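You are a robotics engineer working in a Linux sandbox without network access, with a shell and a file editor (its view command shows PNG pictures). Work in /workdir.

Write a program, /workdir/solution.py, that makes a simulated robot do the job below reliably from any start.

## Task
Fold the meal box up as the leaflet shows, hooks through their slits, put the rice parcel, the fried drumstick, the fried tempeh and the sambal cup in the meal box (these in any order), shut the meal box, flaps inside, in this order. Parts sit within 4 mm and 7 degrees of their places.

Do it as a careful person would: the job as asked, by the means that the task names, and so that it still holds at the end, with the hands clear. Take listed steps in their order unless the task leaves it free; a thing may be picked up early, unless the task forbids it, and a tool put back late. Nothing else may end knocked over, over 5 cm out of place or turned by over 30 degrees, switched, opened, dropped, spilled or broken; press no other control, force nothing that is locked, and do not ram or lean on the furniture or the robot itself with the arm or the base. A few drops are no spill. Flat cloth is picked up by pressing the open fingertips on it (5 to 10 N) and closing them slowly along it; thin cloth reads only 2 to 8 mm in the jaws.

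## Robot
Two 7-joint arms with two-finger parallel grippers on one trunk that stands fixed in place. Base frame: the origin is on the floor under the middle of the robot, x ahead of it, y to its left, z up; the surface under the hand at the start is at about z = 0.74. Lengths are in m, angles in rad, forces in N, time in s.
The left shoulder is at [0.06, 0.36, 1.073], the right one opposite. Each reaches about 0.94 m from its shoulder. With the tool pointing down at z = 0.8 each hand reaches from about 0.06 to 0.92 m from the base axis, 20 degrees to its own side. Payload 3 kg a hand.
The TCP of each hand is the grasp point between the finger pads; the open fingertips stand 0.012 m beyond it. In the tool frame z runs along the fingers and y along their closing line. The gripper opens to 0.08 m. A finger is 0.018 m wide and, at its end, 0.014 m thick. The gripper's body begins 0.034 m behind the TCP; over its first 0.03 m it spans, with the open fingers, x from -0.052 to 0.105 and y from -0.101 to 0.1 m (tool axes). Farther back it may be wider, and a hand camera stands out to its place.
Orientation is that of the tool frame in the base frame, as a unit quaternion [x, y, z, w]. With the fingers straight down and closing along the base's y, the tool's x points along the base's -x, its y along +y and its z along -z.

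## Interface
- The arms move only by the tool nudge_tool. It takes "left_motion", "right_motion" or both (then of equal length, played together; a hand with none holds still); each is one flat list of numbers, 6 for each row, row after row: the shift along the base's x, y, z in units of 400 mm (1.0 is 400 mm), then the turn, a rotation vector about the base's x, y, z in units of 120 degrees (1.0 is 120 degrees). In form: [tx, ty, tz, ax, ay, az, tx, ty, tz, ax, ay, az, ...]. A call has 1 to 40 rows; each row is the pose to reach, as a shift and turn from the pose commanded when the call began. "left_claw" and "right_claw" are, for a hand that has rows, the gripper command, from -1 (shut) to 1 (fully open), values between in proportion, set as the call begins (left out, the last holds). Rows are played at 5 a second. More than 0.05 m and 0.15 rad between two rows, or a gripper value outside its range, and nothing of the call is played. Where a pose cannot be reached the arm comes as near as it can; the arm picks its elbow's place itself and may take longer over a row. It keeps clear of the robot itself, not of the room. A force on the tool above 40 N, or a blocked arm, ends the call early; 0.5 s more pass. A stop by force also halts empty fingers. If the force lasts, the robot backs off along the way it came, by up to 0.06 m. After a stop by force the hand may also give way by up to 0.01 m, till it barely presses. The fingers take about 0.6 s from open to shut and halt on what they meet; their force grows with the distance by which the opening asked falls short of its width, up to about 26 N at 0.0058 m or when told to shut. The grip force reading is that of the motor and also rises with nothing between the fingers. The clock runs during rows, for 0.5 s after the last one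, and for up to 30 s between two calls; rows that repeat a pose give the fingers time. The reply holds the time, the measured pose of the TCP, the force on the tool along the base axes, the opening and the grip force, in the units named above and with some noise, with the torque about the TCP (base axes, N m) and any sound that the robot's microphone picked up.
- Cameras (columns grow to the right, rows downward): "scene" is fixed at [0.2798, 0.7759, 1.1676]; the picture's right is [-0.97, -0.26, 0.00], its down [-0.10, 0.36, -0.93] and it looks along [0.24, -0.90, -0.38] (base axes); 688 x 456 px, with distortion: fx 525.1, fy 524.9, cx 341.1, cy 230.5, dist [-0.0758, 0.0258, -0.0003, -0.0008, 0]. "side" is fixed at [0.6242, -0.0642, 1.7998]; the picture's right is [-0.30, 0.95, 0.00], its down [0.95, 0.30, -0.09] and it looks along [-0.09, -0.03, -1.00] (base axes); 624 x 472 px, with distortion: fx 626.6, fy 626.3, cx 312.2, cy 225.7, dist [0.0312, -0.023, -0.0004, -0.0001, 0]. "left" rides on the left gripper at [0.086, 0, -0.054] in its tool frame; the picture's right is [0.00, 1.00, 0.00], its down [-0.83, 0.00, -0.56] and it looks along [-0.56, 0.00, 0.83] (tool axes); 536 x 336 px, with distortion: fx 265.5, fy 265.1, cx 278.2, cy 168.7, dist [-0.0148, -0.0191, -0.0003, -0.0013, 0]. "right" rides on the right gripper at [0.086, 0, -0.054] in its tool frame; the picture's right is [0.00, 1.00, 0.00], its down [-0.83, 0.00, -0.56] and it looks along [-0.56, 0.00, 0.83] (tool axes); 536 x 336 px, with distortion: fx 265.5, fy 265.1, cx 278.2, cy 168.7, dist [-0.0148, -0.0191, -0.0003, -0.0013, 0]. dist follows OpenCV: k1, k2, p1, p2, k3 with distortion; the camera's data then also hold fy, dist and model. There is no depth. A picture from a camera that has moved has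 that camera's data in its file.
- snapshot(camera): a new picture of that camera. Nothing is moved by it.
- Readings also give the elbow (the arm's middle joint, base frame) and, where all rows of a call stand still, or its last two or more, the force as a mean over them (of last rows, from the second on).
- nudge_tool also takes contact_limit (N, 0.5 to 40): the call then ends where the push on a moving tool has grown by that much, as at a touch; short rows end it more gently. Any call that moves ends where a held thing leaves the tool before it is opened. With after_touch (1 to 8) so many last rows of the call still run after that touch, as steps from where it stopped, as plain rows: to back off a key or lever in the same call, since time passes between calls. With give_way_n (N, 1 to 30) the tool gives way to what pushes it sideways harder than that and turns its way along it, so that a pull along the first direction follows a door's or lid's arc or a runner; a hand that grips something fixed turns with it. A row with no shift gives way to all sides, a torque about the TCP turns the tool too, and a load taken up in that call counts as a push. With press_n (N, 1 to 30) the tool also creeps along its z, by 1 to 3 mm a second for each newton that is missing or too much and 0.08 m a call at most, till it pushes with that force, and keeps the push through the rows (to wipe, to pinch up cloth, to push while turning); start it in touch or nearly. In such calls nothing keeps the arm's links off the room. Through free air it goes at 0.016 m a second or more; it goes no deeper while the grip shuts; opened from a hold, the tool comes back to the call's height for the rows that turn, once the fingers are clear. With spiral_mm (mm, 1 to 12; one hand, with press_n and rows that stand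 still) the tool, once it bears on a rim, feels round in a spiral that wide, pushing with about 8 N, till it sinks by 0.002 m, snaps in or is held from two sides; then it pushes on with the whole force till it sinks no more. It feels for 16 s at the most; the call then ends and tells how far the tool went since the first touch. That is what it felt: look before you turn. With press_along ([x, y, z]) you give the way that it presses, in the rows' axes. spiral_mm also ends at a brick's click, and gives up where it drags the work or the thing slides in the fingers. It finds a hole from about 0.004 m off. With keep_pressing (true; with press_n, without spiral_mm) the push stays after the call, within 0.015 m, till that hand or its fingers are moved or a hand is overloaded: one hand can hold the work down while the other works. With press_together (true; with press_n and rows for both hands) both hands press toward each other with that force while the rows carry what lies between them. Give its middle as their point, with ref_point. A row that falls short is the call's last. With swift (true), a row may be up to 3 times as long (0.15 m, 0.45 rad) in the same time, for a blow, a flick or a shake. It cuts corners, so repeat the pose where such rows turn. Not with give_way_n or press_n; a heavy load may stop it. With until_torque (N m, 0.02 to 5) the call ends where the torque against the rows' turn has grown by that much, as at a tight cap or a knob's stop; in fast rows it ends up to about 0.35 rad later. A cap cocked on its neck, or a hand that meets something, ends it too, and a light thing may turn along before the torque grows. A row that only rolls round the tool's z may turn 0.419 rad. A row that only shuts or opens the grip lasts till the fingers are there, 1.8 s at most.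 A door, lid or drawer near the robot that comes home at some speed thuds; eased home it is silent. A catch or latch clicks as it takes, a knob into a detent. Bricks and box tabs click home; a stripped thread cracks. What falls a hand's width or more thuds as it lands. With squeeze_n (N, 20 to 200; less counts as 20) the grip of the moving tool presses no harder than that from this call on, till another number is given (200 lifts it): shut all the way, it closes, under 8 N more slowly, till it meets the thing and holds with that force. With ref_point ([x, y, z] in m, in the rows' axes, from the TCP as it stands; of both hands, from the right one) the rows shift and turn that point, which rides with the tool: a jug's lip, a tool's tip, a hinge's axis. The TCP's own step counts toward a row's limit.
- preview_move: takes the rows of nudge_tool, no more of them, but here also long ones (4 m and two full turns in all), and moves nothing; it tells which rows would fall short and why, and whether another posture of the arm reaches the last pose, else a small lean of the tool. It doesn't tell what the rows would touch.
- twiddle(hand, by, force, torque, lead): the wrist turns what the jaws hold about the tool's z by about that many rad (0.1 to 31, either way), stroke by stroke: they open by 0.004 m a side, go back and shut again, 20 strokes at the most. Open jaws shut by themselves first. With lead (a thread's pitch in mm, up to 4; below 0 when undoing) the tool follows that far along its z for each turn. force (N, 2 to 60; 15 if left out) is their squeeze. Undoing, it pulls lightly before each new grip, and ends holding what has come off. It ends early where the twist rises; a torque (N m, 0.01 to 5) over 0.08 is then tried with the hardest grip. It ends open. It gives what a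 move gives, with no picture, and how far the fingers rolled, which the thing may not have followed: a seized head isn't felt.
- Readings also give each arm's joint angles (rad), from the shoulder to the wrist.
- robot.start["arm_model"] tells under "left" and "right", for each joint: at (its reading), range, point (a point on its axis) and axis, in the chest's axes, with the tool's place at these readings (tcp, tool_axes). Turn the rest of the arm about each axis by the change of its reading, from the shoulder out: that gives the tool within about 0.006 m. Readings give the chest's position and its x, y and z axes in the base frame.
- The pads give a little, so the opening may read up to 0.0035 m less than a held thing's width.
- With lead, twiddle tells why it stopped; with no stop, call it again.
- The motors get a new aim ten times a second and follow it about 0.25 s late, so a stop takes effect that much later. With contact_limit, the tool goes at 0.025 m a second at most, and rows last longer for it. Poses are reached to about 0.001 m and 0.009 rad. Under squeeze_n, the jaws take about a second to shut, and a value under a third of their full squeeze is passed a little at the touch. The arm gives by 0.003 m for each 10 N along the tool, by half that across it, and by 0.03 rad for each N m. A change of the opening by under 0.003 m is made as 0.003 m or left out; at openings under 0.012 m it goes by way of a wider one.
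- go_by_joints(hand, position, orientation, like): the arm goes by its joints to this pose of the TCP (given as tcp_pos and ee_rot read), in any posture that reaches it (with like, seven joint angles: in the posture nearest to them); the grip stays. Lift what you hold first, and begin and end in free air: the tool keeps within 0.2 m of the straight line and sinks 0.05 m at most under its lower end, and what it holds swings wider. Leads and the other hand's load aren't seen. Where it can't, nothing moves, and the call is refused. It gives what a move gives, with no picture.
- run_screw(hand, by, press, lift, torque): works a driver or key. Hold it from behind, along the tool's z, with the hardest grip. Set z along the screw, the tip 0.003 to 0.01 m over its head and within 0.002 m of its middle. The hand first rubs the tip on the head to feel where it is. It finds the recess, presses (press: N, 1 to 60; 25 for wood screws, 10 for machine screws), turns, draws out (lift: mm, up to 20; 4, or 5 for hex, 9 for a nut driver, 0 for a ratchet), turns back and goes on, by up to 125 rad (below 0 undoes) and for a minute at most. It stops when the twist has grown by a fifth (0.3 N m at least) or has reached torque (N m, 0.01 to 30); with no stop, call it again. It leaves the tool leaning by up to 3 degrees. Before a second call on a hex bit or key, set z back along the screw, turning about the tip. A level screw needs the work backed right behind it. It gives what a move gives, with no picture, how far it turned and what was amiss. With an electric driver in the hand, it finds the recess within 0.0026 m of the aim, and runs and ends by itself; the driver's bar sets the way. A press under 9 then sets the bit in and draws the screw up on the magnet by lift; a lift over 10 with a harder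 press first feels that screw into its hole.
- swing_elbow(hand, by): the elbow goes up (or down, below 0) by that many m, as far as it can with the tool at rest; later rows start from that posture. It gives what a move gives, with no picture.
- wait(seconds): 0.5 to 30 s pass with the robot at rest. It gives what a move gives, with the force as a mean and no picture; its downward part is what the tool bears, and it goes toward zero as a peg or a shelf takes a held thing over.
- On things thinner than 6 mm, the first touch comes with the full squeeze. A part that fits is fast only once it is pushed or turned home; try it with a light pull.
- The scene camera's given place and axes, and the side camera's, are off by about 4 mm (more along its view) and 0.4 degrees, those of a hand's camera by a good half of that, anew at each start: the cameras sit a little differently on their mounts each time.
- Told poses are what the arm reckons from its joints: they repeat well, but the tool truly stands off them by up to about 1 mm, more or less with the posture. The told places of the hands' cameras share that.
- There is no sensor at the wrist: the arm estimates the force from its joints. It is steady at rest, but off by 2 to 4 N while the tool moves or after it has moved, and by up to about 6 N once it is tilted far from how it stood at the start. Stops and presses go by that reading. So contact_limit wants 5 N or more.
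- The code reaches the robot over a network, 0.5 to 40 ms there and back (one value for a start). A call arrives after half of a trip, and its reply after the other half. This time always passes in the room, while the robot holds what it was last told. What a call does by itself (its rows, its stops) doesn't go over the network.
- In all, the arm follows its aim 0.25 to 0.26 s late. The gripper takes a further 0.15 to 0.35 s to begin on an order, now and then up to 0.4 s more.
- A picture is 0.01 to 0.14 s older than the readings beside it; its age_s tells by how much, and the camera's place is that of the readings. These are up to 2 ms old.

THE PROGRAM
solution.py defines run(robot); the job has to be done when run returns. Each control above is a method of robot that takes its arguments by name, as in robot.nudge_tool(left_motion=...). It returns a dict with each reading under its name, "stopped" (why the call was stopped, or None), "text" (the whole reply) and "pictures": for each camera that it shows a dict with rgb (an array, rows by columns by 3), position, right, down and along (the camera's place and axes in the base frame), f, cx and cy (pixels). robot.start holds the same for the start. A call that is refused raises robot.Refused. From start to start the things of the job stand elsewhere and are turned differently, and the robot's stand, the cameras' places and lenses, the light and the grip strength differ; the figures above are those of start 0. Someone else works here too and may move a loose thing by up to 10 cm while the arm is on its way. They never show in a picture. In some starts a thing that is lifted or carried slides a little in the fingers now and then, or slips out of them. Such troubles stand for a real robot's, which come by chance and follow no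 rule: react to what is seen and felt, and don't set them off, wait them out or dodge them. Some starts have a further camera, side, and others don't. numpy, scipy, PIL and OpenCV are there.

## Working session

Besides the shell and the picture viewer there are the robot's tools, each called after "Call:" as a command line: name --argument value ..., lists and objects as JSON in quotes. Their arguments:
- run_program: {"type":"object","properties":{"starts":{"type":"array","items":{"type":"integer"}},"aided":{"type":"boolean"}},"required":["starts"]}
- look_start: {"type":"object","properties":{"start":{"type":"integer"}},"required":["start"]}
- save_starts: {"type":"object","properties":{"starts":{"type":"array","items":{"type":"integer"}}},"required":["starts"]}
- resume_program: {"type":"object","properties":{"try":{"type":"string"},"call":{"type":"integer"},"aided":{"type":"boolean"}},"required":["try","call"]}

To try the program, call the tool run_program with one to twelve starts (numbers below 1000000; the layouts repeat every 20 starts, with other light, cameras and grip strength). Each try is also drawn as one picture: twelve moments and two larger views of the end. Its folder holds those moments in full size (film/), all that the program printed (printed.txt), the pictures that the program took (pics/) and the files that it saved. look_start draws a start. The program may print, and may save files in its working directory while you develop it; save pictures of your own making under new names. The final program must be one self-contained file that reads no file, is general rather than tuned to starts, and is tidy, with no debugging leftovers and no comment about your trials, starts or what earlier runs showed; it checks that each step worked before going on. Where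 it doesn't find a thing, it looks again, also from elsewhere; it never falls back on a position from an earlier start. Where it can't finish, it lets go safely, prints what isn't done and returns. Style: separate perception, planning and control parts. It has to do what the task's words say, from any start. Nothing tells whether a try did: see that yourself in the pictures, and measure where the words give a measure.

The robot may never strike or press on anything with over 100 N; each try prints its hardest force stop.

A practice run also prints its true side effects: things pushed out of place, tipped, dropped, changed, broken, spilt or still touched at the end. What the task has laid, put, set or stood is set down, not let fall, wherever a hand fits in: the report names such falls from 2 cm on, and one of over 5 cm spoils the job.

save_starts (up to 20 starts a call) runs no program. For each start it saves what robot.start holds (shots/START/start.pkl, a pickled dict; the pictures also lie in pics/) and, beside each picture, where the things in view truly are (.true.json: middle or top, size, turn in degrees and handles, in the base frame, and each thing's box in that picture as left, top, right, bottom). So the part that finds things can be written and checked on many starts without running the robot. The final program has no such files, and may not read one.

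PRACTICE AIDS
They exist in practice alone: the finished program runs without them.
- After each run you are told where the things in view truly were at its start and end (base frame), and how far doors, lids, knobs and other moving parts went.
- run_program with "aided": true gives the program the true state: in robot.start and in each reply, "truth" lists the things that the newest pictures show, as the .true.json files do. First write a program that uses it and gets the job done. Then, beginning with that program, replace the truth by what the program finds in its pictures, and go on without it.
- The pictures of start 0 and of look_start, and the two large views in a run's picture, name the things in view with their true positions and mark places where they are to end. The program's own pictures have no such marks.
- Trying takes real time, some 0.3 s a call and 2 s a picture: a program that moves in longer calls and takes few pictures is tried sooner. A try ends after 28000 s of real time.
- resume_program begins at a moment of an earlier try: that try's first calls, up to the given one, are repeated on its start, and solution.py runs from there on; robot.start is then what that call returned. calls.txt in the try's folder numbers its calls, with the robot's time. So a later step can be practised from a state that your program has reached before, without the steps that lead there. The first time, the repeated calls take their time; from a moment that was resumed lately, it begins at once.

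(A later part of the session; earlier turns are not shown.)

```bash
cd /workdir; cat dev/job.py
```

```text
# ======================================================================================
# The job: a row of tasks, each of which is checked and, if need be, tried again.
# ======================================================================================

class Bench:
    """The arms and the hands' cameras, and what they have shown of the table and the box."""

    def __init__(self, robot):
        self.robot, self.arms = robot, Arms(robot)
        self.mounts = {hand: Pose() for hand in HANDS}
        self.table = None
        self.box = Box(flat_pose(600, 0, TABLE, 0), dict.fromkeys(PANELS, 0))
        self.doubts = {}
        self.holder = None

    def side_of(self, hand):
        return hand if self.box.frame.yaw > 0 else -hand

    def nearer_hand(self):
        return LEFT if self.box.frame.p[1] > 0 else RIGHT

    def is_at(self, place, distance, angle):
        offset = place.inverse() @ self.box.frame
        return np.linalg.norm(offset.p) < distance and abs(offset.yaw) < angle

    def believe(self, box):
        self.box, self.arms.frame = box, box.frame

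    def expect(self, angles):
        self.believe(self.box.folded(angles))

    def view(self, hand):
        name = HANDS[hand]
        if not self.arms.still:
            self.arms.wait(0.5)
        reply = self.robot.snapshot(camera=name)
        parts = [self.arms.measured(each).apply(part)
                 for each in HANDS for part in hand_blocks(self.arms.gap(each), whole=each != hand)]
        trace_view(self, hand, reply, parts)  #DEV
        return View(hand, reply["pictures"][name], self.mounts, parts, self.arms.offsets[hand])

    def look(self, *hands, within=np.inf, **search):
        """See where the box is, and settle the doubts about its creases."""
        views, before = [self.view(hand) for hand in hands], self.box.frame
        box = locate_box(views, self.box, self.doubts, **search)
        trace_look(self, views, box, self.doubts)  #DEV
        if not box:
            raise Setback("the box is not to be seen")
        self.believe(box)
        self.doubts = {}
        if not self.is_at(before, within, within):
            raise Setback("the box has moved")
        return views

    def over(self, hand, pose, height=110):
        """Waypoints that take a hand up, across and down to pose."""
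        return [self.arms.aim(hand).lifted_to(height), pose.lifted_to(height), pose.at(150)]

    def send_off(self, goals, height, gaps=None):
        if self.holder and self.holder[0] in goals:
            self.holder = None
        self.arms.move({hand: [self.arms.aim(hand).lifted_to(height), goal] for hand, goal in goals.items()}, gaps)
        for hand in goals:
            self.settle(hand)

    def settle(self, hand, wide=False):
        self.arms.settle(hand, elbow_spread(hand, self.box.frame, wide))

    def withdraw(self, *hands):
        """Take hands to where they see the box from their own sides."""
        height = 200 if self.box.angles["wall", BACK] < 20 else 260
        self.send_off({hand: lookout(self.side_of(hand), height) for hand in hands}, height - 90)

    def inspect(self, *hands):
        self.withdraw(*hands)
        if len(hands) == 2:
            self.doubts |= {tab: (35, 90) for tab in TABS if self.box.angles[tab] > 72}
        self.look(*hands)

    def go_high(self, *hands, vantage=VANTAGES[0]):
        """Take hands to where they overlook the whole table."""
        self.send_off({hand: self.arms.frame.inverse() @ survey_pose(hand, vantage) for hand in hands}, 260)

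    def survey(self):
        """Search the whole table for the box, from one vantage after another."""
        for vantage in VANTAGES:
            with suppress(Setback):
                self.go_high(*HANDS, vantage=vantage)
                self.arms.move({hand: [] for hand in HANDS}, dict.fromkeys(HANDS, 80))
                return self.look(*HANDS, reach=320, swing=180)
        raise Setback("the box is nowhere to be seen")

    def let_go(self):
        """Loosen any grip, and draw each hand out along its fingers and up."""
        self.holder = None
        for hand in 2 * list(HANDS):
            with suppress(Setback):
                if self.arms.pose(hand).p[2] < 220:
                    self.arms.go(hand, gap=max(20, self.arms.gap(hand) + 6))
                    out = self.arms.pose(hand) @ Pose((0, 0, -50), speed=80)
                    self.arms.go(hand, out, out.lifted_to(260))

    def recover(self):
        """After a setback: untangle the arms, and see afresh where the box is and how it stands."""
        for hand in HANDS:
            with suppress(Setback):
                self.arms.go_by_joints(hand, survey_pose(hand, VANTAGES[0]), EASY_POSTURE)
        doubts = self.doubts
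        if self.box.angles["wall", BACK] > 75:
            doubts = self.doubts = {"lid": (-30, 50), "tuck": (-30, 60)} | doubts
        self.survey()
        if doubts:
            self.doubts = doubts
            self.inspect(*HANDS)


class Task:
    """One thing to be achieved: what it is, what to do for it, and how to tell that it is done."""

    def __init__(self, aim, act, is_done, tries=6):
        self.aim, self.act, self.is_done, self.tries = aim, act, is_done, tries

    def achieve(self, bench):
        shaken = False
        for attempt in range(self.tries + 1):
            try:
                if shaken:
                    bench.recover()
                    shaken = False
                if self.is_done():
                    return True
                if attempt < self.tries:
                    trace_task(self, bench, attempt)  #DEV
                    self.act()
            except Setback as setback:
                print(f"Setback in trying to {self.aim}: {setback}")
                log('SETBACK', setback)  #DEV
                bench.let_go()
                shaken = True
        return False


class Stage:
    """A part of the job."""

    def __init__(self, bench):
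        self.bench, self.arms = bench, bench.arms

    def angle(self, name):
        return self.bench.box.angles[name]

    def folding(self, aim, name, least, act, *arguments):
        return Task(aim, partial(act, *arguments), lambda: self.angle(name) > least)

    def hooking(self, aim, act):
        return Task(aim, act, lambda: not self.open_corners(), 10)

    def open_corners(self):
        return [tab[1:] for tab in TABS if self.angle(tab) < 72]

    def squeeze_corner(self):
        """On the upright box: press a tab home while the other hand presses on the tab opposite."""
        side, end = self.open_corners()[0]
        opposite = self.bench.side_of(-side)

        def on_tab(hand, deeper):
            return upright_tab_pose(self.bench.side_of(hand), end, deeper)

        def both(deeper, speed):
            self.arms.move({hand: [on_tab(hand, deeper).at(speed)] for hand in HANDS})

        self.bench.inspect(*HANDS)
        self.bench.doubts = dict.fromkeys(TABS, (35, 90))
        self.arms.move({hand: self.bench.over(hand, on_tab(hand, -42)) for hand in HANDS}, dict.fromkeys(HANDS, 20))
        self.arms.go(opposite, on_tab(opposite, -1).at(40))
        both(0, 30)
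        st(self.arms, 'squeeze 0', 1, -1)  #DEV
        both(4, 10)
        st(self.arms, 'squeeze 4', 1, -1)  #DEV
        both(-42, 60)
        st(self.arms, 'off')  #DEV
        self.bench.expect({("tab", side, end): 90, ("tab", -side, end): 90})
        self.bench.inspect(*HANDS)


class Folder(Stage):
    """Folds the flat blank up into an open box."""

    def __init__(self, bench):
        super().__init__(bench)
        self.place = None
        self.calibrated = False
        self.squared = {}
        self.rise = dict.fromkeys(HANDS, 0.5)

    def tasks(self):
        yield Task("find the blank and the table's edge", self.find_blank, lambda: self.place)
        yield Task("slide the blank to the table's edge", self.slide, lambda: self.bench.is_at(self.place, 9, 4), 9)
        yield Task("calibrate the cameras", self.calibrate, lambda: self.calibrated)
        for hand, word in HANDS.items():
            yield self.folding(f"fold up the {word} wall", ("side", hand), 86, self.fold_side, hand)
        for hand, word in reversed(HANDS.items()):
            for end, which in ENDS.items():
                yield self.folding(f"fold the {which} {word} hook", ("hook", hand, end), 70, self.fold_hook, hand, end)
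            yield self.folding(f"crease the {word} wing", ("wing", hand), 20, self.crease_wing, hand)
            yield self.folding(f"bend the back {word} tab", ("tab", hand, BACK), 45, self.bend_back_tab, hand)
        yield self.hooking("hook in the four corners", self.lock_corner)
        for hand, word in HANDS.items():
            yield Task(f"square the {word} wall", partial(self.square_wall, hand), partial(self.squared.get, hand))
        yield Task("turn the box round", partial(turn_box, self.bench), partial(is_turned, self.bench))

    def find_blank(self):
        views = self.bench.survey()
        self.bench.believe(fit_box(views, self.bench.box.folded({"lid": 0}), mounts=self.bench.mounts))
        table = Table(views)
        if table.edge:
            self.bench.table, self.place = table, folding_place(table)
            log('goal', table.edge, self.place.p)  #DEV

    def slide(self):
        """Press on the blank with the open fingers and take it along, slowly, lest it chatter."""
        hand, press, path = plan_slide(self.bench.table, self.bench.box, self.place)
        if len(path) < 2:
            raise Setback("the blank is out of reach")
        self.arms.go(hand, press.shifted(z=150), gap=80)
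        self.bench.look(hand, within=15)
        self.arms.go(hand, press.shifted(z=14).at(150), press.at(12))
        self.arms.go(hand, *[(self.arms.frame.inverse() @ place @ press).at(11) for place in path[1:]])
        self.bench.believe(Box(path[-1], self.bench.box.angles))
        self.bench.go_high(hand)
        self.bench.look(*HANDS)

    def calibrate(self):
        """From how the blank appears, find how each camera sits on its hand and how the arms' reckonings differ."""
        seen = {}
        for hand in HANDS:
            views = []
            for pose in calibration_poses(hand):
                self.arms.go(hand, pose)
                views.append(self.bench.view(hand))
            self.bench.send_off({hand: lookout(hand, out=300)}, 200)
            seen[hand] = calibrate_camera(views, self.bench.box, self.bench.mounts)
            trace_look(self.bench, views, seen[hand], None)  #DEV
        if not all(seen.values()) or np.linalg.norm(seen[LEFT].frame.p - seen[RIGHT].frame.p) > 6:
            raise Setback("the views of the blank do not agree")
        for hand in HANDS:
            self.arms.correct(hand, (seen[-hand].frame.p - seen[hand].frame.p) / 2)
        self.calibrated = True

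    def hold(self, hand, y, wide=False):
        """Pin the blank to the table with the open fingers of one hand."""
        if not self.bench.is_at(self.place, 30, 12):
            self.bench.go_high(*HANDS)
            self.slide()
        if self.bench.holder == (hand, y, wide):
            return
        self.bench.withdraw(-hand)
        pose = holding_pose(hand, y)
        self.arms.go(hand, *self.bench.over(hand, pose.lifted_to(85), 85), gap=80)
        self.bench.settle(hand, wide)
        self.arms.go(hand, pose.shifted(z=14).at(150), pose.at(10))
        self.bench.holder = hand, y, wide
        self.bench.look(-hand, within=10)

    def feel_card(self, hand, crease, inset=5):
        """Touch the card near its edge, to learn how much higher the table is than the arm reckons."""
        out = crease.length - inset
        self.arms.go(hand, *self.bench.over(hand, crease.edge(out, 5), 40), crease.edge(out, 0).at(8), gap=0)
        self.rise[hand] = self.arms.pose(hand).p[2] - crease.edge(out, CARD).p[2]
        self.arms.go(hand, crease.edge(out, 3.5).at(30), crease.edge(crease.length + 4, 3.5).at(50))

    def catch_edge(self, hand, crease):
        """Press the fingers against a panel's cut edge; returns how far from the crease they met it, if they did."""
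        start, end = crease.length + 4, crease.length - 4
        up = aim = self.rise[hand] + 0.4
        for _ in range(5):
            self.arms.go(hand, crease.edge(start, up + 2).at(100), crease.edge(start, up).at(5),
                         crease.edge(start - 3, aim).at(8), crease.edge(end, aim).at(8))
            offset = self.arms.pose(hand).p - crease.edge(0, up).p
            met = offset @ crease.frame.R[:, 0]
            st(self.arms, f'caught up {up:.1f} aim {aim:.1f} du {met - crease.length:.1f}', hand)  #DEV
            if offset[2] > 0.45:
                aim -= min(offset[2], 0.8)
            elif met < end + 2:
                end = met - 3.5
            else:
                return met
        return None

    def prise(self, hand, crease, angle, relief=0):
        """Lift a flat panel by friction on its cut edge, and ease the push by relief once it is on its way.

        At steep angles the fingers lean with the panel, so as not to bend a hook on its edge open.
        """
        met = self.catch_edge(hand, crease)
        if not met:
            raise Setback("the fingers do not catch the edge of the card")
        arc = [(met - 3.5 + relief * min(a / 28, 1), a) for a in steps(0, angle, 7)[1:]]
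        up = self.rise[hand] + 0.4
        self.arms.go(hand, *[crease.edge(r * cos(a), r * sin(a) + up, max(a - 42, 0)).at(25) for r, a in arc])
        st(self.arms, 'prised', hand)  #DEV

    def loosen_wall(self, hand, crease):
        """Bend a wall up so that it springs back to where a finger fits under it."""
        self.feel_card(hand, crease)
        self.prise(hand, crease, 42)
        if np.linalg.norm(self.arms.pose(hand).p - self.arms.aim(hand).p) < 1.3:
            raise Setback("the wall slipped off the fingers")
        self.arms.go(hand, crease.edge(64, 36).at(100))

    def fold_side(self, hand):
        """Fold a side wall almost flat onto the floor, so that it springs back to upright."""
        name = "side", hand
        crease = Crease(name, 0)
        self.hold(-hand, 40)
        self.bench.doubts = {name: (0, 120)}
        if self.angle(name) < 12:
            self.loosen_wall(hand, crease)
        else:
            self.arms.go(hand, crease.edge(64, 36), gap=0)
        onward = [crease.on_face(46, a).at(100) for a in (105, 120, 135, 150, 160, 164, 167, 168)]
        self.arms.go(hand, *crease.sweep(90), *onward)
        st(self.arms, 'top', hand)  #DEV
        self.arms.wait(0.6)
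        self.arms.go(hand, *[crease.on_face(46, a).at(100) for a in (150, 130, 110, 90, 75)], crease.edge(14, 75))
        self.bench.expect({name: 91})
        self.bench.inspect(hand)

    def fold_hook(self, hand, end):
        """Roll a hook right over onto its tab, so that it springs back to square."""
        name = "hook", hand, end
        crease = Crease(name, 76 * end, 18)
        self.hold(-hand, 0, wide=True)
< truncated lines 334-510 >
...od, grip)
        self.take_stock(hand, food)
        for each, azimuth in SHOVES:
            if each in self.packed and CUP not in self.packed:
                self.shove(hand, each, azimuth)

    def search(self, food):
        """Look over the table for a food, from far enough forward for the fingers not to hide the trays."""
        around_box = (MAP_X[:, None] > self.bench.table.edge) & ~cells_near(self.bench.box.frame.p, 100)
        for x, y in VANTAGES:
            self.bench.go_high(*HANDS, vantage=(x + 85, y))
            ratings = {}
            for view in self.bench.look(*HANDS):
                ratings |= FoodFinder(view, food).find(around_box & cells_near((60, 360 * view.hand), 800))
            if ratings:
                return best_rated(ratings)
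        raise Setback(f"the {food.name} is nowhere to be seen")

    def approach(self, food):
        """Come down over a food, looking again on the way; returns the hand and its grip in the base frame."""
        pose = self.search(food)
        hand = LEFT if pose.p[1] > self.bench.box.frame.p[1] else RIGHT
        self.bench.send_off({-hand: lookout(self.bench.side_of(-hand), out=225)}, 260)
        grip, height, travel = plan_grip(hand, food, pose), 150, 230
        for _ in range(8):
            hover = self.arms.frame.inverse() @ grip.shifted(z=height)
            self.arms.go(hand, *self.bench.over(hand, hover, travel), gap=80)
            if height > 100:
                self.bench.settle(hand)
            view = self.bench.view(hand)
            pose = best_rated(FoodFinder(view, food).find(cells_near(pose.p, 140)))
            if not pose:
                break
            before, grip = grip, plan_grip(hand, food, pose)
            still = np.linalg.norm(grip.p - before.p) < height / 10
            if still and height < 100:
                return hand, grip
            toppled = still and food is CUP and self.rightings_left and find_toppled_cup(view, pose)
            if toppled:
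                self.right_cup(hand, toppled)
            height, travel = (60, 0) if still and not toppled else (150, 150)
        raise Setback(f"the {food.name} is not where it was seen")

    def right_cup(self, hand, cup):
        """Take the cup that lies on its side, and roll it so far that it settles on its foot."""
        self.rightings_left -= 1
        log('TOPPLED', cup.p, round(cup.yaw))  #DEV
        grip, into_frame = plan_grip(hand, TOPPLED_CUP, cup), self.arms.frame.inverse()
        level, rolled = (into_frame @ righting_pose(hand, grip, pitch) for pitch in (0, 52))
        self.arms.go(hand, into_frame @ grip.shifted(z=150))
        self.grasp(hand, TOPPLED_CUP, grip)
        self.arms.go(hand, self.arms.aim(hand).shifted(z=15), level.shifted(z=10), rolled.shifted(z=10), carrying=True)
        self.arms.go(hand, rolled.at(25), contact_limit=7)
        st(self.arms, f'rolled {self.arms.pose(hand).p - rolled.p}', hand)  #DEV
        self.arms.go(hand, gap=CUP.width + 22)
        self.arms.go(hand, rolled.shifted(z=50).at(100), level.shifted(z=100))

    def holds(self, hand, asked):
        return self.arms.gap(hand) > asked + 0.6

    def grasp(self, hand, food, grip):
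        """Close gently on a food; returns the opening that was asked for, which the food keeps the fingers from."""
        grip = self.arms.frame.inverse() @ grip
        self.arms.go(hand, grip.shifted(z=50), grip.shifted(z=26).at(100), gap=food.width + 22)
        self.arms.go(hand, grip.at(25), contact_limit=7)
        if self.arms.pose(hand).p[2] > grip.p[2] + 3:
            raise Setback("the fingers have come down on something")
        for asked in food.width - vec(4.5, 7.5, 10.5):
            self.arms.go(hand, gap=asked)
            log('grasp', asked, self.arms.gap(hand), self.arms.read(hand, 'grasp_force'))  #DEV
            if self.holds(hand, asked + 0.6):
                return asked
        raise Setback(f"the fingers have missed the {food.name}")

    def put_in(self, hand, food, asked):
        held = food_grip(food).inverse()
        spot = Packing(food, self.packed).spot(held)
        ahead = spot.shifted(y=-18, z=78)
        beside = ahead.shifted(230 * self.bench.side_of(hand) - ahead.p[0])
        self.arms.go(hand, self.arms.aim(hand).shifted(z=40).at(100), beside, ahead, carrying=True)
        self.bench.look(-hand, within=20)
        log('spot', spot.p, round(spot.yaw + 90), 'held', ferr(food, self.arms.measured(hand) @ held))  #DEV
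        self.arms.go(hand, ahead, spot.shifted(z=66).at(80), carrying=True)
        self.arms.go(hand, spot.at(25), contact_limit=7, carrying=True)
        st(self.arms, f'down {self.arms.pose(hand).p[2] - spot.p[2]:.1f} gap {self.arms.gap(hand):.1f}', hand)  #DEV
        if not self.holds(hand, asked):
            raise Setback("it has slipped out")
        if self.arms.pose(hand).p[2] > spot.p[2] + 14:
            raise Setback("something is in its way")
        self.arms.go(hand, gap=food.width + 5)
        self.packed[food] = spot @ held
        self.arms.go(hand, spot.shifted(z=60).at(80))

    def over_lid(self, hand, pose):
        return [self.arms.aim(hand).shifted(y=-15).lifted_to(240), pose.lifted_to(240), pose.at(150)]

    def put_back(self, hand, food, grip):
        grip = self.arms.frame.inverse() @ grip
        self.arms.go(hand, *self.over_lid(hand, grip.shifted(z=15)))
        self.arms.go(hand, grip.at(25), contact_limit=7)
        self.arms.go(hand, gap=food.width + 15)

    def shove(self, hand, food, azimuth):
        """Push a food aside with the shut fingers, to make room for the next."""
        way = Packing(food, self.packed).shove(self.packed[food], azimuth)
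        log('shove', azimuth, way and [p.p[:2] for p in way])  #DEV
        if not way:
            return
        start, touch, end = way
        past_lid = self.arms.aim(hand).shifted(y=-35), start.shifted(0, -18, 80)
        self.arms.go(hand, *past_lid, start.shifted(z=57).at(80), gap=0)
        self.arms.go(hand, start.shifted(z=22).at(80))
        self.arms.go(hand, start.at(25), end.at(20), contact_limit=7)
        st(self.arms, 'shoved', hand)  #DEV
        direction = vec(cos(azimuth), sin(azimuth), 0)
        reached = self.arms.aim(hand)
        self.packed[food] = self.packed[food].shifted(*direction * max((reached.p - touch.p) @ direction, 0))
        clear = reached.shifted(*-3 * direction)
        self.arms.go(hand, clear, clear.shifted(z=57).at(80))
        self.take_stock(hand, food)

    def take_stock(self, hand, newest):
        """Look into the box from above, to see what lies where."""
        pose = Pose((0, 10, 185), hand_axes(-90, -12))
        self.arms.go(hand, *self.over_lid(hand, pose), gap=80)
        view, _ = self.bench.look(hand, -hand)
        frame = self.bench.box.frame
        cells = frame.inverse().apply(np.stack(np.broadcast_arrays(MAP_X[:, None], MAP_Y, TABLE), axis=-1))
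        inside = (np.abs(cells[..., 0]) < 76) & (np.abs(cells[..., 1]) < 46)
        for food in {**self.packed, newest: None}:
            if food in self.packed:
                likely = cells_near(frame.apply(self.packed[food].p), 20)
            else:
                likely = ~np.any([cells_near(frame.apply(each.p), 35) for each in self.packed.values()], axis=0)
            seen = best_rated(FoodFinder(view, food).find(inside & likely))
            if seen:
                self.packed[food] = frame.inverse() @ seen
            if seen and food is CUP and find_toppled_cup(view, seen):
                print("The sambal cup lies on its side in the box, where there is no room to stand it up.")
        trace_stock(self)  #DEV


class Closer(Stage):
    """Shuts the lid with its three flaps inside."""

    def tasks(self):
        yield from self.preparations()
        yield Task("shut the lid with its flaps inside", self.shut, self.is_shut, 8)

    def preparations(self):
        yield self.hooking("hook in any corner that has come loose", self.squeeze_corner)
        for hand, word in HANDS.items():
            yield self.folding(f"fold in the {word} wing", ("wing", -hand), 70, self.fold_wing, hand)
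        yield self.folding("crease the tuck flap", "tuck", 22, self.crease_tuck_flap)
        yield self.folding("bend the lid forward", "lid", 25, self.bend_lid)

    def lid(self):
        """How far the lid leans forward of upright."""
        return self.angle(("wall", BACK)) + self.angle("lid") - 90

    def are_in(self, *flaps):
        return all(self.angle(flap) > 70 for flap in flaps)

    def is_shut(self):
        return self.lid() > 87.5 and self.are_in("tuck", *WINGS) and not self.open_corners()

    def inspect_flaps(self):
        """Look from higher up than usual, as the fingers would hide the top of the upright lid."""
        self.bench.send_off({hand: lookout(-hand, 340) for hand in HANDS}, 170)
        self.bench.look(*HANDS)

    def take_lid(self, hand):
        """Pinch the tuck flap and hold the lid upright by it."""
        if not is_turned(self.bench) and self.lid() < 10:
            turn_box(self.bench)
        self.bench.doubts = {"lid": (-10, 20)}
        self.bench.inspect(*HANDS)
        way = [tuck_grip_pose(-hand, lid, self.angle("tuck")).at(100) for lid in steps(self.lid(), 0, 8)]
        self.arms.go(hand, way[0] @ Pose((0, 0, -50)), way[0], gap=30)
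        self.arms.pinch(hand)
        self.bench.doubts = {"lid": (-10, 30), "tuck": (-10, 60)}
        self.arms.go(hand, *way)

    def fold_wing(self, hand):
        """Pinch a wing almost flat against the lid, so that it springs back to just past square."""
        way = [wing_pose(-hand, *stage) for stage in
               ((-45, 4), (-22, 4), (-16, 4), (-11, 10), (-4, 13), (2, 13.5), (12, 13.5), (17, 10))]
        self.take_lid(-hand)
        self.bench.doubts[("wing", -hand)] = 20, 100
        self.arms.go(hand, way[0], gap=0)
        self.arms.go(hand, way[1].at(25), gap=16)
        st(self.arms, 'by wing', hand, -hand)  #DEV
        self.arms.go(hand, *[pose.at(20) for pose in way[2:-1]])
        st(self.arms, f'slot {self.arms.gap(hand):.1f}', hand, -hand)  #DEV
        self.arms.go(hand, *3 * [way[-1].at(15)], gap=0)
        st(self.arms, f'hem {self.arms.gap(hand):.1f} {self.arms.read(hand, "grasp_force")}', hand, -hand)  #DEV
        self.arms.go(hand, gap=56)
        st(self.arms, 'open', hand, -hand)  #DEV
        self.arms.go(hand, way[0].at(100))
        self.arms.go(-hand, gap=30)
        self.arms.go(-hand, self.arms.aim(-hand).shifted(z=50))
        self.bench.expect({("wing", -hand): 93})
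        self.inspect_flaps()

    def crease_tuck_flap(self):
        """Pinch the flap and roll it forward, with the farther hand, whose wrist has more room for that."""
        hand = -self.bench.nearer_hand()
        self.take_lid(hand)
        self.arms.go(hand, *[tuck_grip_pose(-hand, 0, a) for a in steps(self.angle("tuck"), 90, 8)])
        st(self.arms, 'rolled', hand)  #DEV
        self.arms.go(hand, *[tuck_grip_pose(-hand, 0, a) for a in steps(82, 40, 8)])
        self.arms.go(hand, gap=30)
        self.arms.go(hand, self.arms.aim(hand) @ Pose((0, 0, -45)), lookout(-hand))
        self.bench.expect({"tuck": 35})
        self.inspect_flaps()

    def push_lid(self, last, dwell=0):
        """Push the lid down to the last angle with the shut fingers, and let it spring back."""
        way = [lid_push_pose(-LEFT, lid).at(70 if lid < 70 else 15) for lid in steps(self.lid() - 6, last, 7)]
        self.bench.withdraw(*HANDS)
        self.bench.doubts = {"lid": (0, last - 15), "tuck": (15, last - 5)}
        self.arms.go(LEFT, way[0].lifted_to(240), *way, gap=0)
        st(self.arms, 'lid bent', LEFT)  #DEV
        if dwell:
            self.arms.wait(dwell)
            st(self.arms, 'dwelt', LEFT)  #DEV
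        back = [lid_push_pose(-LEFT, lid).at(100) for lid in steps(last, last - 44, 7)]
        self.arms.go(LEFT, *back, back[-1].shifted(z=65), lookout(-LEFT))

    def bend_lid(self):
        """Crease the lid so far forward that a hand fits in behind the box."""
        self.push_lid(66)
        self.bench.expect({"lid": 32})
        self.bench.inspect(*HANDS)

    def ease_tuck_flap(self):
        """Lever the flap open over the front wall, as one that has set square has no spring to hold the lid."""
        self.push_lid(92, dwell=1)
        self.bench.expect({"tuck": 55})
        self.bench.inspect(*HANDS)

    def shut(self):
        """Take up the shutting from wherever the lid and its flaps stand."""
        hand = -self.bench.nearer_hand()
        for task in self.preparations():
            if not task.is_done():
                return task.act()
        if self.lid() < 72 and self.angle("tuck") > 75:
            return self.ease_tuck_flap()
        self.bench.doubts = {"lid": (20, 95), "tuck": (-20, 45)}
        if self.lid() < 78 or not self.are_in("tuck"):
            self.tuck_in(hand)
        else:
            self.steer(hand, 73, self.bench.over(hand, tucking_pose(-hand, 73, self.lid() - 8, -68, 64), 165))
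        self.steer(hand, 73, [tucking_pose(-hand, 73, lid, -68, 60).at(10) for lid in (85, 88, 90.5)])
        self.bench.expect(dict.fromkeys(("lid", "tuck"), 90))
        self.bench.inspect(*HANDS)

    def steer(self, hand, gap, way):
        self.arms.go(hand, *way, gap=gap)
        st(self.arms, f'tuck {self.arms.gap(hand):.1f}', hand)  #DEV
        if np.linalg.norm(self.arms.pose(hand).p - self.arms.aim(hand).p) > 7:
            raise Setback("a flap has jammed")

    def tuck_in(self, hand):
        """The front finger steers the flap in as the rear one lowers the lid; the other hand backs the box."""
        behind = backing_pose(hand, 14)
        round_box = [behind.shifted(190 * hand, 0, 130), behind.shifted(150 * hand, 0, 40)]
        arc = [tucking_pose(-hand, 56, *stage).at(30) for stage in plan_tuck(self.angle("tuck"))]
        way = [arc[0].shifted(*lid_point(lid, 0, 98, 0) - lid_point(62, 0, 98, 0)).at(70)
               for lid in steps(min(self.lid(), 62) - 10, 62, 7)]
        self.bench.settle(-hand, wide=True)
        self.steer(hand, 56, self.bench.over(hand, way[0], 225) + way)
        self.arms.go(-hand, *round_box, behind, backing_pose(hand, 0.5).at(30), gap=80)
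        st(self.arms, 'backed', -hand)  #DEV
        self.steer(hand, 56, arc)
        for gap, stages in LOWERING.items():
            self.steer(hand, gap, [tucking_pose(-hand, gap, *stage).at(25) for stage in stages])
        self.arms.go(-hand, behind.at(60), *reversed(round_box))


def run(robot):
    bench = Bench(robot)
    tasks = [task for stage in (Folder, Packer, Closer) for task in stage(bench).tasks()]
    tasks = trace_start(bench, tasks)  #DEV
    while tasks and tasks[0].achieve(bench):
        tasks.pop(0)
    if tasks:
        bench.let_go()
        print("Not done:", "; ".join(task.aim for task in tasks))
    else:
        print("The meal box is folded, filled and shut.")
    trace_end(bench)  #DEV
```

```bash
cd /workdir; sed -n 330,515p dev/job.py
```

```text
        """Roll a hook right over onto its tab, so that it springs back to square."""
        name = "hook", hand, end
        crease = Crease(name, 76 * end, 18)
        self.hold(-hand, 0, wide=True)
        self.bench.doubts = {name: (0, 50)}
        if self.angle(name) < 25:
            self.feel_card(hand, crease)
        else:
            self.arms.go(hand, *self.bench.over(hand, crease.edge(16, 4), 40), gap=0)
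        shift = (self.catch_edge(hand, crease) or crease.length) - crease.length
        rise = self.rise[hand]
        way = [crease.edge(8 * cos(a) + shift, 8 * sin(a) + rise).at(10) for a in (15, 30, 45, 60)]
        way += [crease.edge(8 * cos(a) + shift, 8 * sin(a) + rise + 1, 18 * (180 - a) / 120).at(12)
                for a in (75, 90, 105, 120, 135, 150, 160, 168, 176)]
        self.arms.go(hand, *way, way[-1], way[-1])
        st(self.arms, 'hook', hand)  #DEV
        self.arms.go(hand, crease.edge(-6, 25, 0).at(60))
        self.bench.expect({name: 90})
        self.bench.inspect(hand)

    def crease_wing(self, hand):
        """Start the fold of a wing of the lid, which hangs over the table's edge."""
        name = "wing", hand
        self.hold(-hand, 56, wide=True)
        crease = wing_crease(self.bench.table, self.bench.box.frame, hand)
        self.bench.doubts = {name: (0, 60)}
        self.arms.go(hand, *self.bench.over(hand, crease.edge(34, -10), 40), crease.edge(20.5, -10).at(12), gap=0)
        met = (self.arms.pose(hand).p - crease.edge(0, -10).p) @ crease.frame.R[:, 0]
        radius = met - 4.5
        st(self.arms, f'met {met:.1f}', hand)  #DEV
        self.arms.go(hand, *[crease.edge(radius * cos(a) + 2.3, radius * sin(a) - 10).at(12) for a in steps(0, 72, 8)])
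        st(self.arms, 'top', hand)  #DEV
        self.arms.go(hand, crease.edge(32, 11).at(60))
        self.bench.expect({name: 34})
        self.bench.inspect(hand)

    def bend_back_tab(self, hand):
        """Loosen the tab by its hook, then raise it by its corner, so as not to bend the hook open."""
        name = "tab", hand, BACK
        by_hook, crease = Crease(name, 88), Crease(name, 106)
        self.hold(-hand, 56, wide=True)
        self.bench.doubts = {name: (0, 75)}
        if self.angle(name) < 15:
            self.feel_card(hand, crease, 20)
            self.prise(hand, by_hook, 52, relief=1.8)
            self.arms.go(hand, by_hook.edge(46, 28).at(60))
            st(self.arms, 'loose', hand)  #DEV
        else:
            self.arms.go(hand, *self.bench.over(hand, crease.edge(46, 5), 40), gap=0)
        self.arms.go(hand, *crease.sweep(88), *[crease.on_face(30, a).at(60) for a in (100, 112, 120, 125)])
        st(self.arms, 'tab', hand)  #DEV
        self.arms.go(hand, *[crease.on_face(30, a) for a in (110, 90, 70, 55)], crease.edge(42, 42).at(100))
        self.bench.expect({name: 62})
        self.bench.inspect(hand)

    def lock_corner(self):
        """Bring a corner's tab round the side wall till its hook clicks through the slit."""
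        hand, end = self.open_corners()[0]
        first = (-hand, end) in self.open_corners()
        if self.angle(("wall", BACK)) > 75:
            self.squeeze_corner()
        elif end == FRONT:
            self.lock_front_corner(hand, first)
        else:
            self.lock_tipped_corner(self.bench.nearer_hand())

    def press_home(self, hand, end, way):
        """Push a tab well past the click of its hook, as a hook that has only just caught works loose."""
        self.arms.clicks = 0
        self.arms.go(hand, *way)
        st(self.arms, 'pressed', hand, -hand)  #DEV
        if self.arms.clicks:
            self.bench.expect({("wall", end): 90, ("tab", hand, end): 90})

    def lock_front_corner(self, hand, first):
        self.hold(-hand, 56)
        self.bench.doubts = {("wall", FRONT): (0, 95), ("tab", hand, FRONT): (0, 90)}
        slack = -1.6 if first else 3
        if first:
            self.arms.go(hand, Pose((120 * hand, -110, 130), hand_axes(90)))
            if self.angle(("wall", FRONT)) < 12:
                self.loosen_wall(hand, Crease(("wall", FRONT), 40 * hand, 0, 1))
            crease = Crease(("wall", FRONT), 87.3 * hand, -10, 1)
            self.arms.go(hand, crease.edge(62, 36).at(60), *crease.sweep(88), gap=60)
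        else:
            self.arms.go(hand, *self.bench.over(hand, corner_pose(hand, 0, slack).shifted(y=-12)), gap=60)
        approach = [corner_pose(hand, a, slack).at(40) for a in (0, 15, 30, 45, 60, 70, 78, 84, 90)]
        self.press_home(hand, FRONT, approach + [corner_pose(hand, 90, slack, 5).at(10)])
        self.arms.go(hand, approach[-1], approach[-1].shifted(15 * hand, -15).at(50))
        st(self.arms, 'off')  #DEV
        self.bench.inspect(*HANDS)

    def tip(self, hand, last):
        """Roll the gripped box on from where it is, and ease it down on the table."""
        first = min(range(92), key=lambda a: np.linalg.norm(tipping_pose(hand, a).R - self.arms.aim(hand).R))
        self.arms.go(hand, *[tipping_pose(hand, a).at(60 if abs(last - a) > 5 else 12) for a in steps(first, last, 5)])

    def lock_tipped_corner(self, hand):
        """Roll the box onto its back wall with the other hand, and press the tab home while it lies so."""
        grip = tipping_pose(-hand, 0)
        self.bench.withdraw(*HANDS)
        self.bench.doubts = {("wall", BACK): (0, 95), ("tab", hand, BACK): (35, 90), "lid": (-5, 5)}
        self.bench.settle(-hand, wide=True)
        self.arms.go(-hand, grip.lifted_to(130), grip.shifted(z=35), grip.at(50), gap=30)
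        self.arms.pinch(-hand)
        self.bench.believe(Box(tipping_place(self.bench.table, self.bench.box.frame), self.bench.box.angles))
        for _ in range(3):
            if (hand, BACK) in self.open_corners():
                with suppress(Setback):
                    self.tip(-hand, 91)
                    st(self.arms, 'tipped', -hand)  #DEV
                    self.arms.go(hand, *self.bench.over(hand, tipped_tab_pose(hand, -35)), gap=80)
                    self.press_home(hand, BACK, [tipped_tab_pose(hand, 0).at(30), tipped_tab_pose(hand, 4).at(10)])
                self.arms.go(hand, self.arms.aim(hand).shifted(35 * hand).at(100), lookout(hand))
        self.tip(-hand, 0)
        self.arms.go(-hand, gap=20)
        self.arms.go(-hand, grip.shifted(y=-15, z=30).at(100), grip.shifted(-80 * hand, -15, 60), lookout(-hand))
        self.bench.inspect(*HANDS)

    def square_wall(self, hand):
        """Pinch a side wall and a tab together, as a wall that leans in leaves no room for the lid's wing."""
        grip = side_grip_pose(hand, -42)
        way = [grip.shifted(80 * hand, z=100), grip.shifted(z=30)]
        self.arms.go(hand, *way, grip.at(60), gap=20)
        self.arms.pinch(hand)
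        self.arms.go(hand, gap=20)
        self.arms.go(hand, *reversed(way))
        self.bench.inspect(*HANDS)
        st(self.arms, 'squared ' + ' '.join(f"{k}={TR[k]['now']}" for k in ('RW', 'LW', 'FRT', 'FLT', 'BRT', 'BLT') if k in TR))  #DEV
        self.squared[hand] = not self.open_corners()
        if not self.squared[hand]:
            self.squeeze_corner()


def is_turned(bench):
    return bench.is_at(packing_place(bench.table, bench.box.frame), 35, 10)


def turn_box(bench):
    """Take the box by a side wall and set it with its lid away, so that the forearms need not pass over that."""
    arms, frame = bench.arms, bench.box.frame
    goal = packing_place(bench.table, frame)
    hand = bench.nearer_hand()
    swing = wrap(goal.yaw - frame.yaw - 90 * hand) + 90 * hand
    grip = side_grip_pose(bench.side_of(hand), -18)
    bench.go_high(-hand)
    arms.go(hand, grip.shifted(80 * bench.side_of(hand), -15, 100), grip.shifted(z=30), grip.at(80), gap=20)
    arms.pinch(hand)
    shift = frame.inverse().apply(goal.p)
    way = [flat_pose(*shift[:2] * t, 2, swing * t) @ grip for t in steps(0, 1, 8 / max(abs(swing), 40))]
    arms.go(hand, *way, way[-1].shifted(z=-2))
    bench.believe(Box(goal, bench.box.angles))
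    arms.go(hand, gap=20)
    arms.go(hand, grip.shifted(z=30).at(100), grip.shifted(0, -20, 60), Pose((-200 * hand, -40, 160), grip.R))
    bench.inspect(*HANDS)


class Packer(Stage):
    """Puts the foods in the open box."""

    def __init__(self, bench):
        super().__init__(bench)
        self.packed = {}
        self.rightings_left = 3

    def tasks(self):
        for food in SPOTS:
            yield Task(f"put the {food.name} in the box", partial(self.pack, food), partial(self.packed.get, food))

    def pack(self, food):
        if not is_turned(self.bench):
            turn_box(self.bench)
        hand, grip = self.approach(food)
        asked = self.grasp(hand, food, grip)
        try:
            self.put_in(hand, food, asked)
        except Setback as setback:
            print(f"Setback in carrying the {food.name}: {setback}")
            log('SETBACK', setback)  #DEV
            if self.holds(hand, asked) and food not in self.packed:
                self.put_back(hand, food, grip)
        self.take_stock(hand, food)
        for each, azimuth in SHOVES:
            if each in self.packed and CUP not in self.packed:
                self.shove(hand, each, azimuth)
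```

```bash
cd /workdir; cat dev/x15.py; cat dev/dbg.py; tail -20 runs/073_start261/log.txt | cut -c1-220; grep -h -E "stock|food" runs/069_start221/log.txt | cut -c1-200 | tail -14
```

```text
def run(robot):
    B=Bench(robot); A=B.arms
    B.table=Table.__new__(Table); B.table.edge=340; B.table.room=np.full((400,800),99.)
    ang={k:90 for k in PANELS}; ang.update({'floor':0,'lid':0,'tuck':0,**dict.fromkeys(WINGS,34)})
    B.believe(Box(flat_pose(440,-5,TABLE,-90),ang))
    P=Packer(B); h=RIGHT
    P.packed={RICE:flat_pose(48,16,1.5,0),TEMPEH:flat_pose(-1,29,1.5,0),DRUMSTICK:flat_pose(-52,0,1.5,-18)}
    def tilt(tag):
        B.view(h); t=TR[CUP.name]; log('>>',tag,'tilt',t['tilt'],A.frame.inverse().apply(1000*vec(*t['centre'])),'tries',3-P.rightings_left); P.rightings_left=3
    def topple(grip):
        P.grasp(h,CUP,grip); g=A.aim(h).shifted(z=4)
        r=g@Pose((0,0,0),turn('y',58))
        if r.apply((86,0,0))[2]<g.p[2]: r=g@Pose((0,0,0),turn('y',-58))
        A.go(h,g,r); A.go(h,gap=70); A.go(h,r.shifted(z=60),g.shifted(z=100))
        v=B.view(h); return find_toppled_cup(v,best_rated(FoodFinder(v,CUP).find(cells_near(grip.p,80))))
    def regrip(cup,flip=None):
        gs=sorted([cup@flat_pose(0,-8,0,y)@food_grip(CUP) for y in(0,180)],key=lambda e:abs(wrist_turn(h,e)))
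        g=gs[0]; P.grasp(h,CUP,g); return g
    try:
        _,grip=P.approach(CUP); tilt('tray0'); home=Pose((579,-406,grip.p[2]),grip.R)
        for yaw in (170,):
            g=regrip(topple(grip)); a=A.aim(h); to=Pose(A.frame.inverse().apply(home.p),turn('z',yaw)@a.R)
            A.go(h,a.shifted(z=8),to.shifted(z=8),to.at(20)); A.go(h,gap=70); A.go(h,to.shifted(z=80))
            _,grip=P.approach(CUP); tilt(f'tray{yaw}')
        g=regrip(topple(grip)); P.put_in(h,CUP,20); P.take_stock(h,CUP); tilt('box')
    except Exception as e:
        import traceback; log(traceback.format_exc()[-600:])
np.set_printoptions(precision=1, suppress=True, linewidth=200)
LOG=open('log.txt','w')
def log(*a):
    print(*a,file=LOG); LOG.flush()
SH={'meal box':'box','left wall':'LW','right wall':'RW','front wall':'FW','back wall':'BW','lid':'LID','tuck flap':'TF','left lid wing':'LWG','right lid wing':'RWG'}
for a in('front','back'):
    for b in('left','right'):
        SH[f'{a} {b} corner tab']=(a[0]+b[0]).upper()+'T'; SH[f'{a} {b} hook']=(a[0]+b[0]).upper()+'H'
def truth(r): return {SH.get(t['name'].replace('meal box ',''),t['name']):t for t in r.get('truth',[])}
SEEN={}
JL=open('joints.txt','w')
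def pz(P): return (P.p.tolist(),P.R.tolist())
def trace_text(A):
    TR.update(truth(A.reading))
    print(A.reading['time'],*[A.reading[n+k] for n in HANDS.values() for k in('_joint angles','_elbow')],file=JL); JL.flush()
    for l in A.reading['text'].split('\n'):
        if (not l.startswith(('time','left','right','chest')) or ':' not in l or ' hand ' in l) and 'stops so far' not in l: log('   !!',l[:150])
def st(A,tag,*hs):
    T=truth(A.reading); b=T.get('box')
    new={k:T[k]['now'] for k in sorted(T) if abs(T[k].get('now',0)-SEEN.get(k,0))>0.7}
    log(tag,A.reading['time'],*[f"{HANDS[h][0]}{A.pose(h).p-A.aim(h).p} F{(A.read(h,'contact_force')@A.frame.R).round()}" for h in hs],
        f"| {A.frame.inverse().apply(1000*vec(*b['centre'])).round()} {wrap(b['yaw']-A.frame.yaw):.0f} t{b['tilt']}" if b else '',' '.join(f"{k}={v:g}" for k,v in new.items()))
    SEEN.update(new)
def js(A): log([(A.reading[n+'_joint angles'],A.reading[n+'_elbow']) for n in HANDS.values()])
LR={1:'R',-1:'L'}; FB={-1:'F',1:'B'}
TN={'lid':'LID','tuck':'TF'}
for s_ in(1,-1):
    TN['side',s_]=LR[s_]+'W'; TN['wing',s_]=LR[s_]+'WG'; TN['wall',s_]=FB[s_]+'W'
    for e_ in(1,-1): TN['tab',s_,e_]=FB[e_]+LR[s_]+'T'; TN['hook',s_,e_]=FB[e_]+LR[s_]+'H'
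LOOKS=open('looks.txt','w'); VIEWS=[]; TR={}
def trace_edge(s): log('edge',[(int(MAP_X[i]),round(float(s[i]),2)) for i in np.flatnonzero((s>.3)&(s==ndimage.maximum_filter1d(s,9)))])
def trace_view(J,hand,reply,parts):
    TR.update(truth(J.arms.reading)); TR.update(truth(reply)); p=reply['pictures'][HANDS[hand]]
    VIEWS.append(dict(hand=hand,off=J.arms.offsets[hand].tolist(),t=J.arms.reading['time'],pos=list(map(float,p['position'])),arms={h:(pz(J.arms.measured(h)),J.arms.gap(h)) for h in HANDS}))
def true_frame():
    b=TR['box']; yaw=b['yaw']
    ax=[heading(TR[k]['axis'])-o for k,o in(('LW',90),('RW',-90),('FW',180),('BW',0),('LID',0)) if k in TR]
    ax=[a for a in ax if abs(wrap(a-yaw))<1]
    if ax: yaw+=wrap(ax[0]-yaw)*0.8
    return flat_pose(b['centre'][0]*1000,b['centre'][1]*1000,740,yaw)
def bz(b): return b and (b.frame.p.tolist(),float(b.frame.yaw),{k:float(v) for k,v in b.angles.items()})
def trace_look(J,views,box,scans):
    rec=dict(views=VIEWS[-len(views):],prior=bz(J.box),box=bz(box),scans=scans,mounts={h:pz(m) for h,m in J.mounts.items()})
    s=f"LOOK{len(VIEWS)} {VIEWS[-1]['t']} {''.join(HANDS[v.hand][0] for v in views)}"
    if box: s+=f" {box.frame.p[:2]} {box.frame.yaw:.1f} a{agreement(views,box):.2f}"
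    if 'box' in TR:
        F=true_frame(); rec['true']=bz(Box(F,{k:TR.get(n,{}).get('now',0) for k,n in TN.items()}))
        if box:
            s+=f" err{F.inverse().apply(box.frame.p)[:2]} {wrap(box.frame.yaw-F.yaw):.1f} "
            s+=' '.join(f"{n}={box.angles[k]:.0f}/{TR[n]['now']:.0f}" for k,n in TN.items() if n in TR and (k in(scans or()) or abs(box.angles[k]-TR[n]['now'])>max(3,300/PANELS[k].length)))
    elif box: s+=' '+' '.join(f"{TN[k]}={box.angles[k]:.0f}" for k in scans or())
    log(s); print(repr(rec),file=LOOKS); LOOKS.flush()
def true_food(food):
    t=TR.get(food.name)
    return t and flat_pose(*(1000*vec(*t['centre'][:2])),1000*t['foot_top_z'][0],t['yaw']+90*(food is TEMPEH)+180*(food is DRUMSTICK))
def ferr(food,p):
    T=true_food(food); return f"err{T.inverse().apply(p.p)} {wrap(p.yaw-T.yaw,food.period):.0f}" if T else f"{p.p} {p.yaw:.0f}"
def trace_food(F,poses):
    P=sorted(poses,key=lambda p:-F.merit(p)-.2*F.on_tray(p))
    log(f'  food{len(VIEWS)}',F.food.name[-6:],*([ferr(F.food,P[0])] if P else []),*[f"{F.merit(p):.2f}{'t'*F.on_tray(p)}" for p in P[:2]])
def trace_held(P,F,hand,nominal,seen):
    log('  held nominal',ferr(F.food,nominal),f'{F.merit(nominal):.2f} seen',ferr(F.food,seen),f'{F.merit(seen):.2f} tilt',TR.get(F.food.name,{}).get('tilt'),f'gap {P.arms.gap(hand):.1f}')
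def trace_stock(P):
    log('  stock',*[f"{f.name[-6:]} {p.p[:2].round()} {p.yaw:.0f} {ferr(f,P.bench.box.frame@p) if TR else ''} t{TR.get(f.name,{}).get('tilt')};" for f,p in P.packed.items()])
TASKS=open('tasks.txt','w'); ALL=[]
def stages():
    S=[getattr(getattr(t.act,'func',t.act),'__self__',None) for t in ALL]
    return [s for s in S if isinstance(s,Folder)][0],[s for s in S if isinstance(s,Packer)][0]
def trace_task(task,B,attempt):
    A=B.arms; F,P=stages(); log(f"== {ALL.index(task)} {task.aim} {'RETRY '*(attempt>{1:9,13:3}.get(ALL.index(task),0))}{A.reading['time']}")
    print(repr(dict(n=ALL.index(task),t=A.reading['time'],cmd={h:pz(p) for h,p in A.commanded.items()},box=bz(B.box),mounts={h:pz(m) for h,m in B.mounts.items()},holder=B.holder,off={h:o.tolist() for h,o in A.offsets.items()},
        edge=B.table and int(B.table.edge),place=F.place and pz(F.place),rise={h:float(r) for h,r in F.rise.items()},packed={f.name:pz(p) for f,p in P.packed.items()})),file=TASKS); TASKS.flush()
RESUME=[]; LAST=99
def trace_start(B,tasks):
    ALL.extend(tasks)
    if not RESUME: return tasks[:LAST]
    R=min(RESUME,key=lambda r:abs(r['t']+.5-B.arms.reading['time'])); F,P=stages(); mk=lambda t:Pose(t[0],np.array(t[1])); b=R['box']
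    B.arms.commanded={h:mk(t) for h,t in R['cmd'].items()}; B.believe(Box(flat_pose(*b[0],b[1]),b[2])); B.mounts.update({h:mk(m) for h,m in R['mounts'].items()}); B.holder=R['holder']
    B.arms.offsets.update({h:vec(*o) for h,o in R.get('off',{}).items()})
    B.table=Table.__new__(Table); B.table.edge=R['edge']; B.table.room=np.full((400,800),99.); F.place=mk(R['place']); F.rise=R['rise']
    P.packed.update({f:mk(R['packed'][f.name]) for f in SPOTS if f.name in R['packed']})
    return tasks[R['n']:LAST]
def trace_end(B):
    st(B.arms,'end'); B.arms.wait(5); st(B.arms,'end+30')
    for c in('scene','side'):
        with suppress(B.robot.Refused): TR.update(truth(B.robot.snapshot(camera=c)))
    log('END',B.arms.reading['time'],' '.join(f"{n}={TR[n]['now']:g}" for n in TN.values() if n in TR))
TOPPLED [ 589.5 -405.8  744. ] -81
grasp 38.5 42.0 14.1
rolled [-0.5 -0.   0.1] 829.8 r[-0.5 -0.   0.1] F[ 0. -1.  4.] | [-1. -1.  1.] 1 t0 BW=90.3
  food11 al cup err[-2.2 -1.1  0. ] 4 0.91t
  food12 al cup err[-1.6 -0.2  0. ] 4 0.84t
>> tray170 tilt 0 [403.3 137.5  17. ] tries 1
grasp 38.5 42.0 14.1
  food14 al cup err[-1.6 -2.2 13. ] 1 0.67t
grasp 38.5 42.0 14.2
LOOK15 862.2 l [445.8  -4.6] -90.0 a0.47 err[ 1.6 -1.2] 0.0 
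spot [  6. -31.  26.] -10 held err[  0.9 -10.1  14.4] 0
down 0.5 gap 42.0 867.9 r[-0.5  0.   0.5] F[ 2. -0.  2.] | [-1. -3.  1.] -0 t0 FRT=89.9 FW=90.1 RW=89.6
LOOK17 873.6 rl [442.5  -5. ] -90.4 a0.52 err[ 1.  -0.5] -0.4 
  food17 parcel
  food17 tempeh
  food17 mstick
  food17 al cup
  food17 al cup
  stock parcel [48. 16.] 0 err[ 1.  -2.8  0.5] -2 t0; tempeh [-1. 29.] 0 err[-1.2  0.5  0.5] -1 t0; mstick [-52.   0.] -18 err[ 2.5 -8.8  0.5] -2 t0; al cup [  6. -31.] -10 err[-0.4 -6.1 14. ] -2 t75;
>> box tilt 75 [  3.3 -36.5  20. ] tries 0
  stock parcel [49. 17.] -177 err[-2.  -1.5 -1. ] 2 t0; tempeh [ 2. 30.] -178 err[ 0.1 -1.  -1. ] 2 t0; mstick [-34.   3.] 1 err[-2.  -0.5 -1. ] -0 t0;
  food78 parcel err[-2. -1. -1.] 1 0.71
  food78 tempeh err[ 0.5 -1.  -1. ] 1 0.91
  food78 mstick err[-1.5 -1.  -1. ] -1 0.90
  stock parcel [49. 17.] -178 err[-2. -1. -1.] 1 t0; tempeh [ 1. 30.] -179 err[ 0.5 -1.  -1. ] 1 t0; mstick [-53.   7.] -15 err[-1.5 -1.  -1. ] -1 t0;
  food80 al cup
  food80 al cup err[-0.7 -2.1  0. ] -6 0.85t
  food81 al cup err[-0.2 -2.1  0. ] -6 0.98t
  food82 al cup err[-0.3 -1.6  0. ] -6 0.91t
  food85 parcel
  food85 tempeh
  food85 mstick
  food85 al cup
  stock parcel [49. 17.] -178 err[-2.4 -0.1 -1. ] 1 t0; tempeh [ 1. 30.] -179 err[ 0.8 -2.  -1. ] 1 t0; mstick [-53.   7.] -15 err[-2.2 -0.1 -1. ] -1 t0; al cup [  8. -31.] -5 err[-0.6 -1.7  2. ] -6 t
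```

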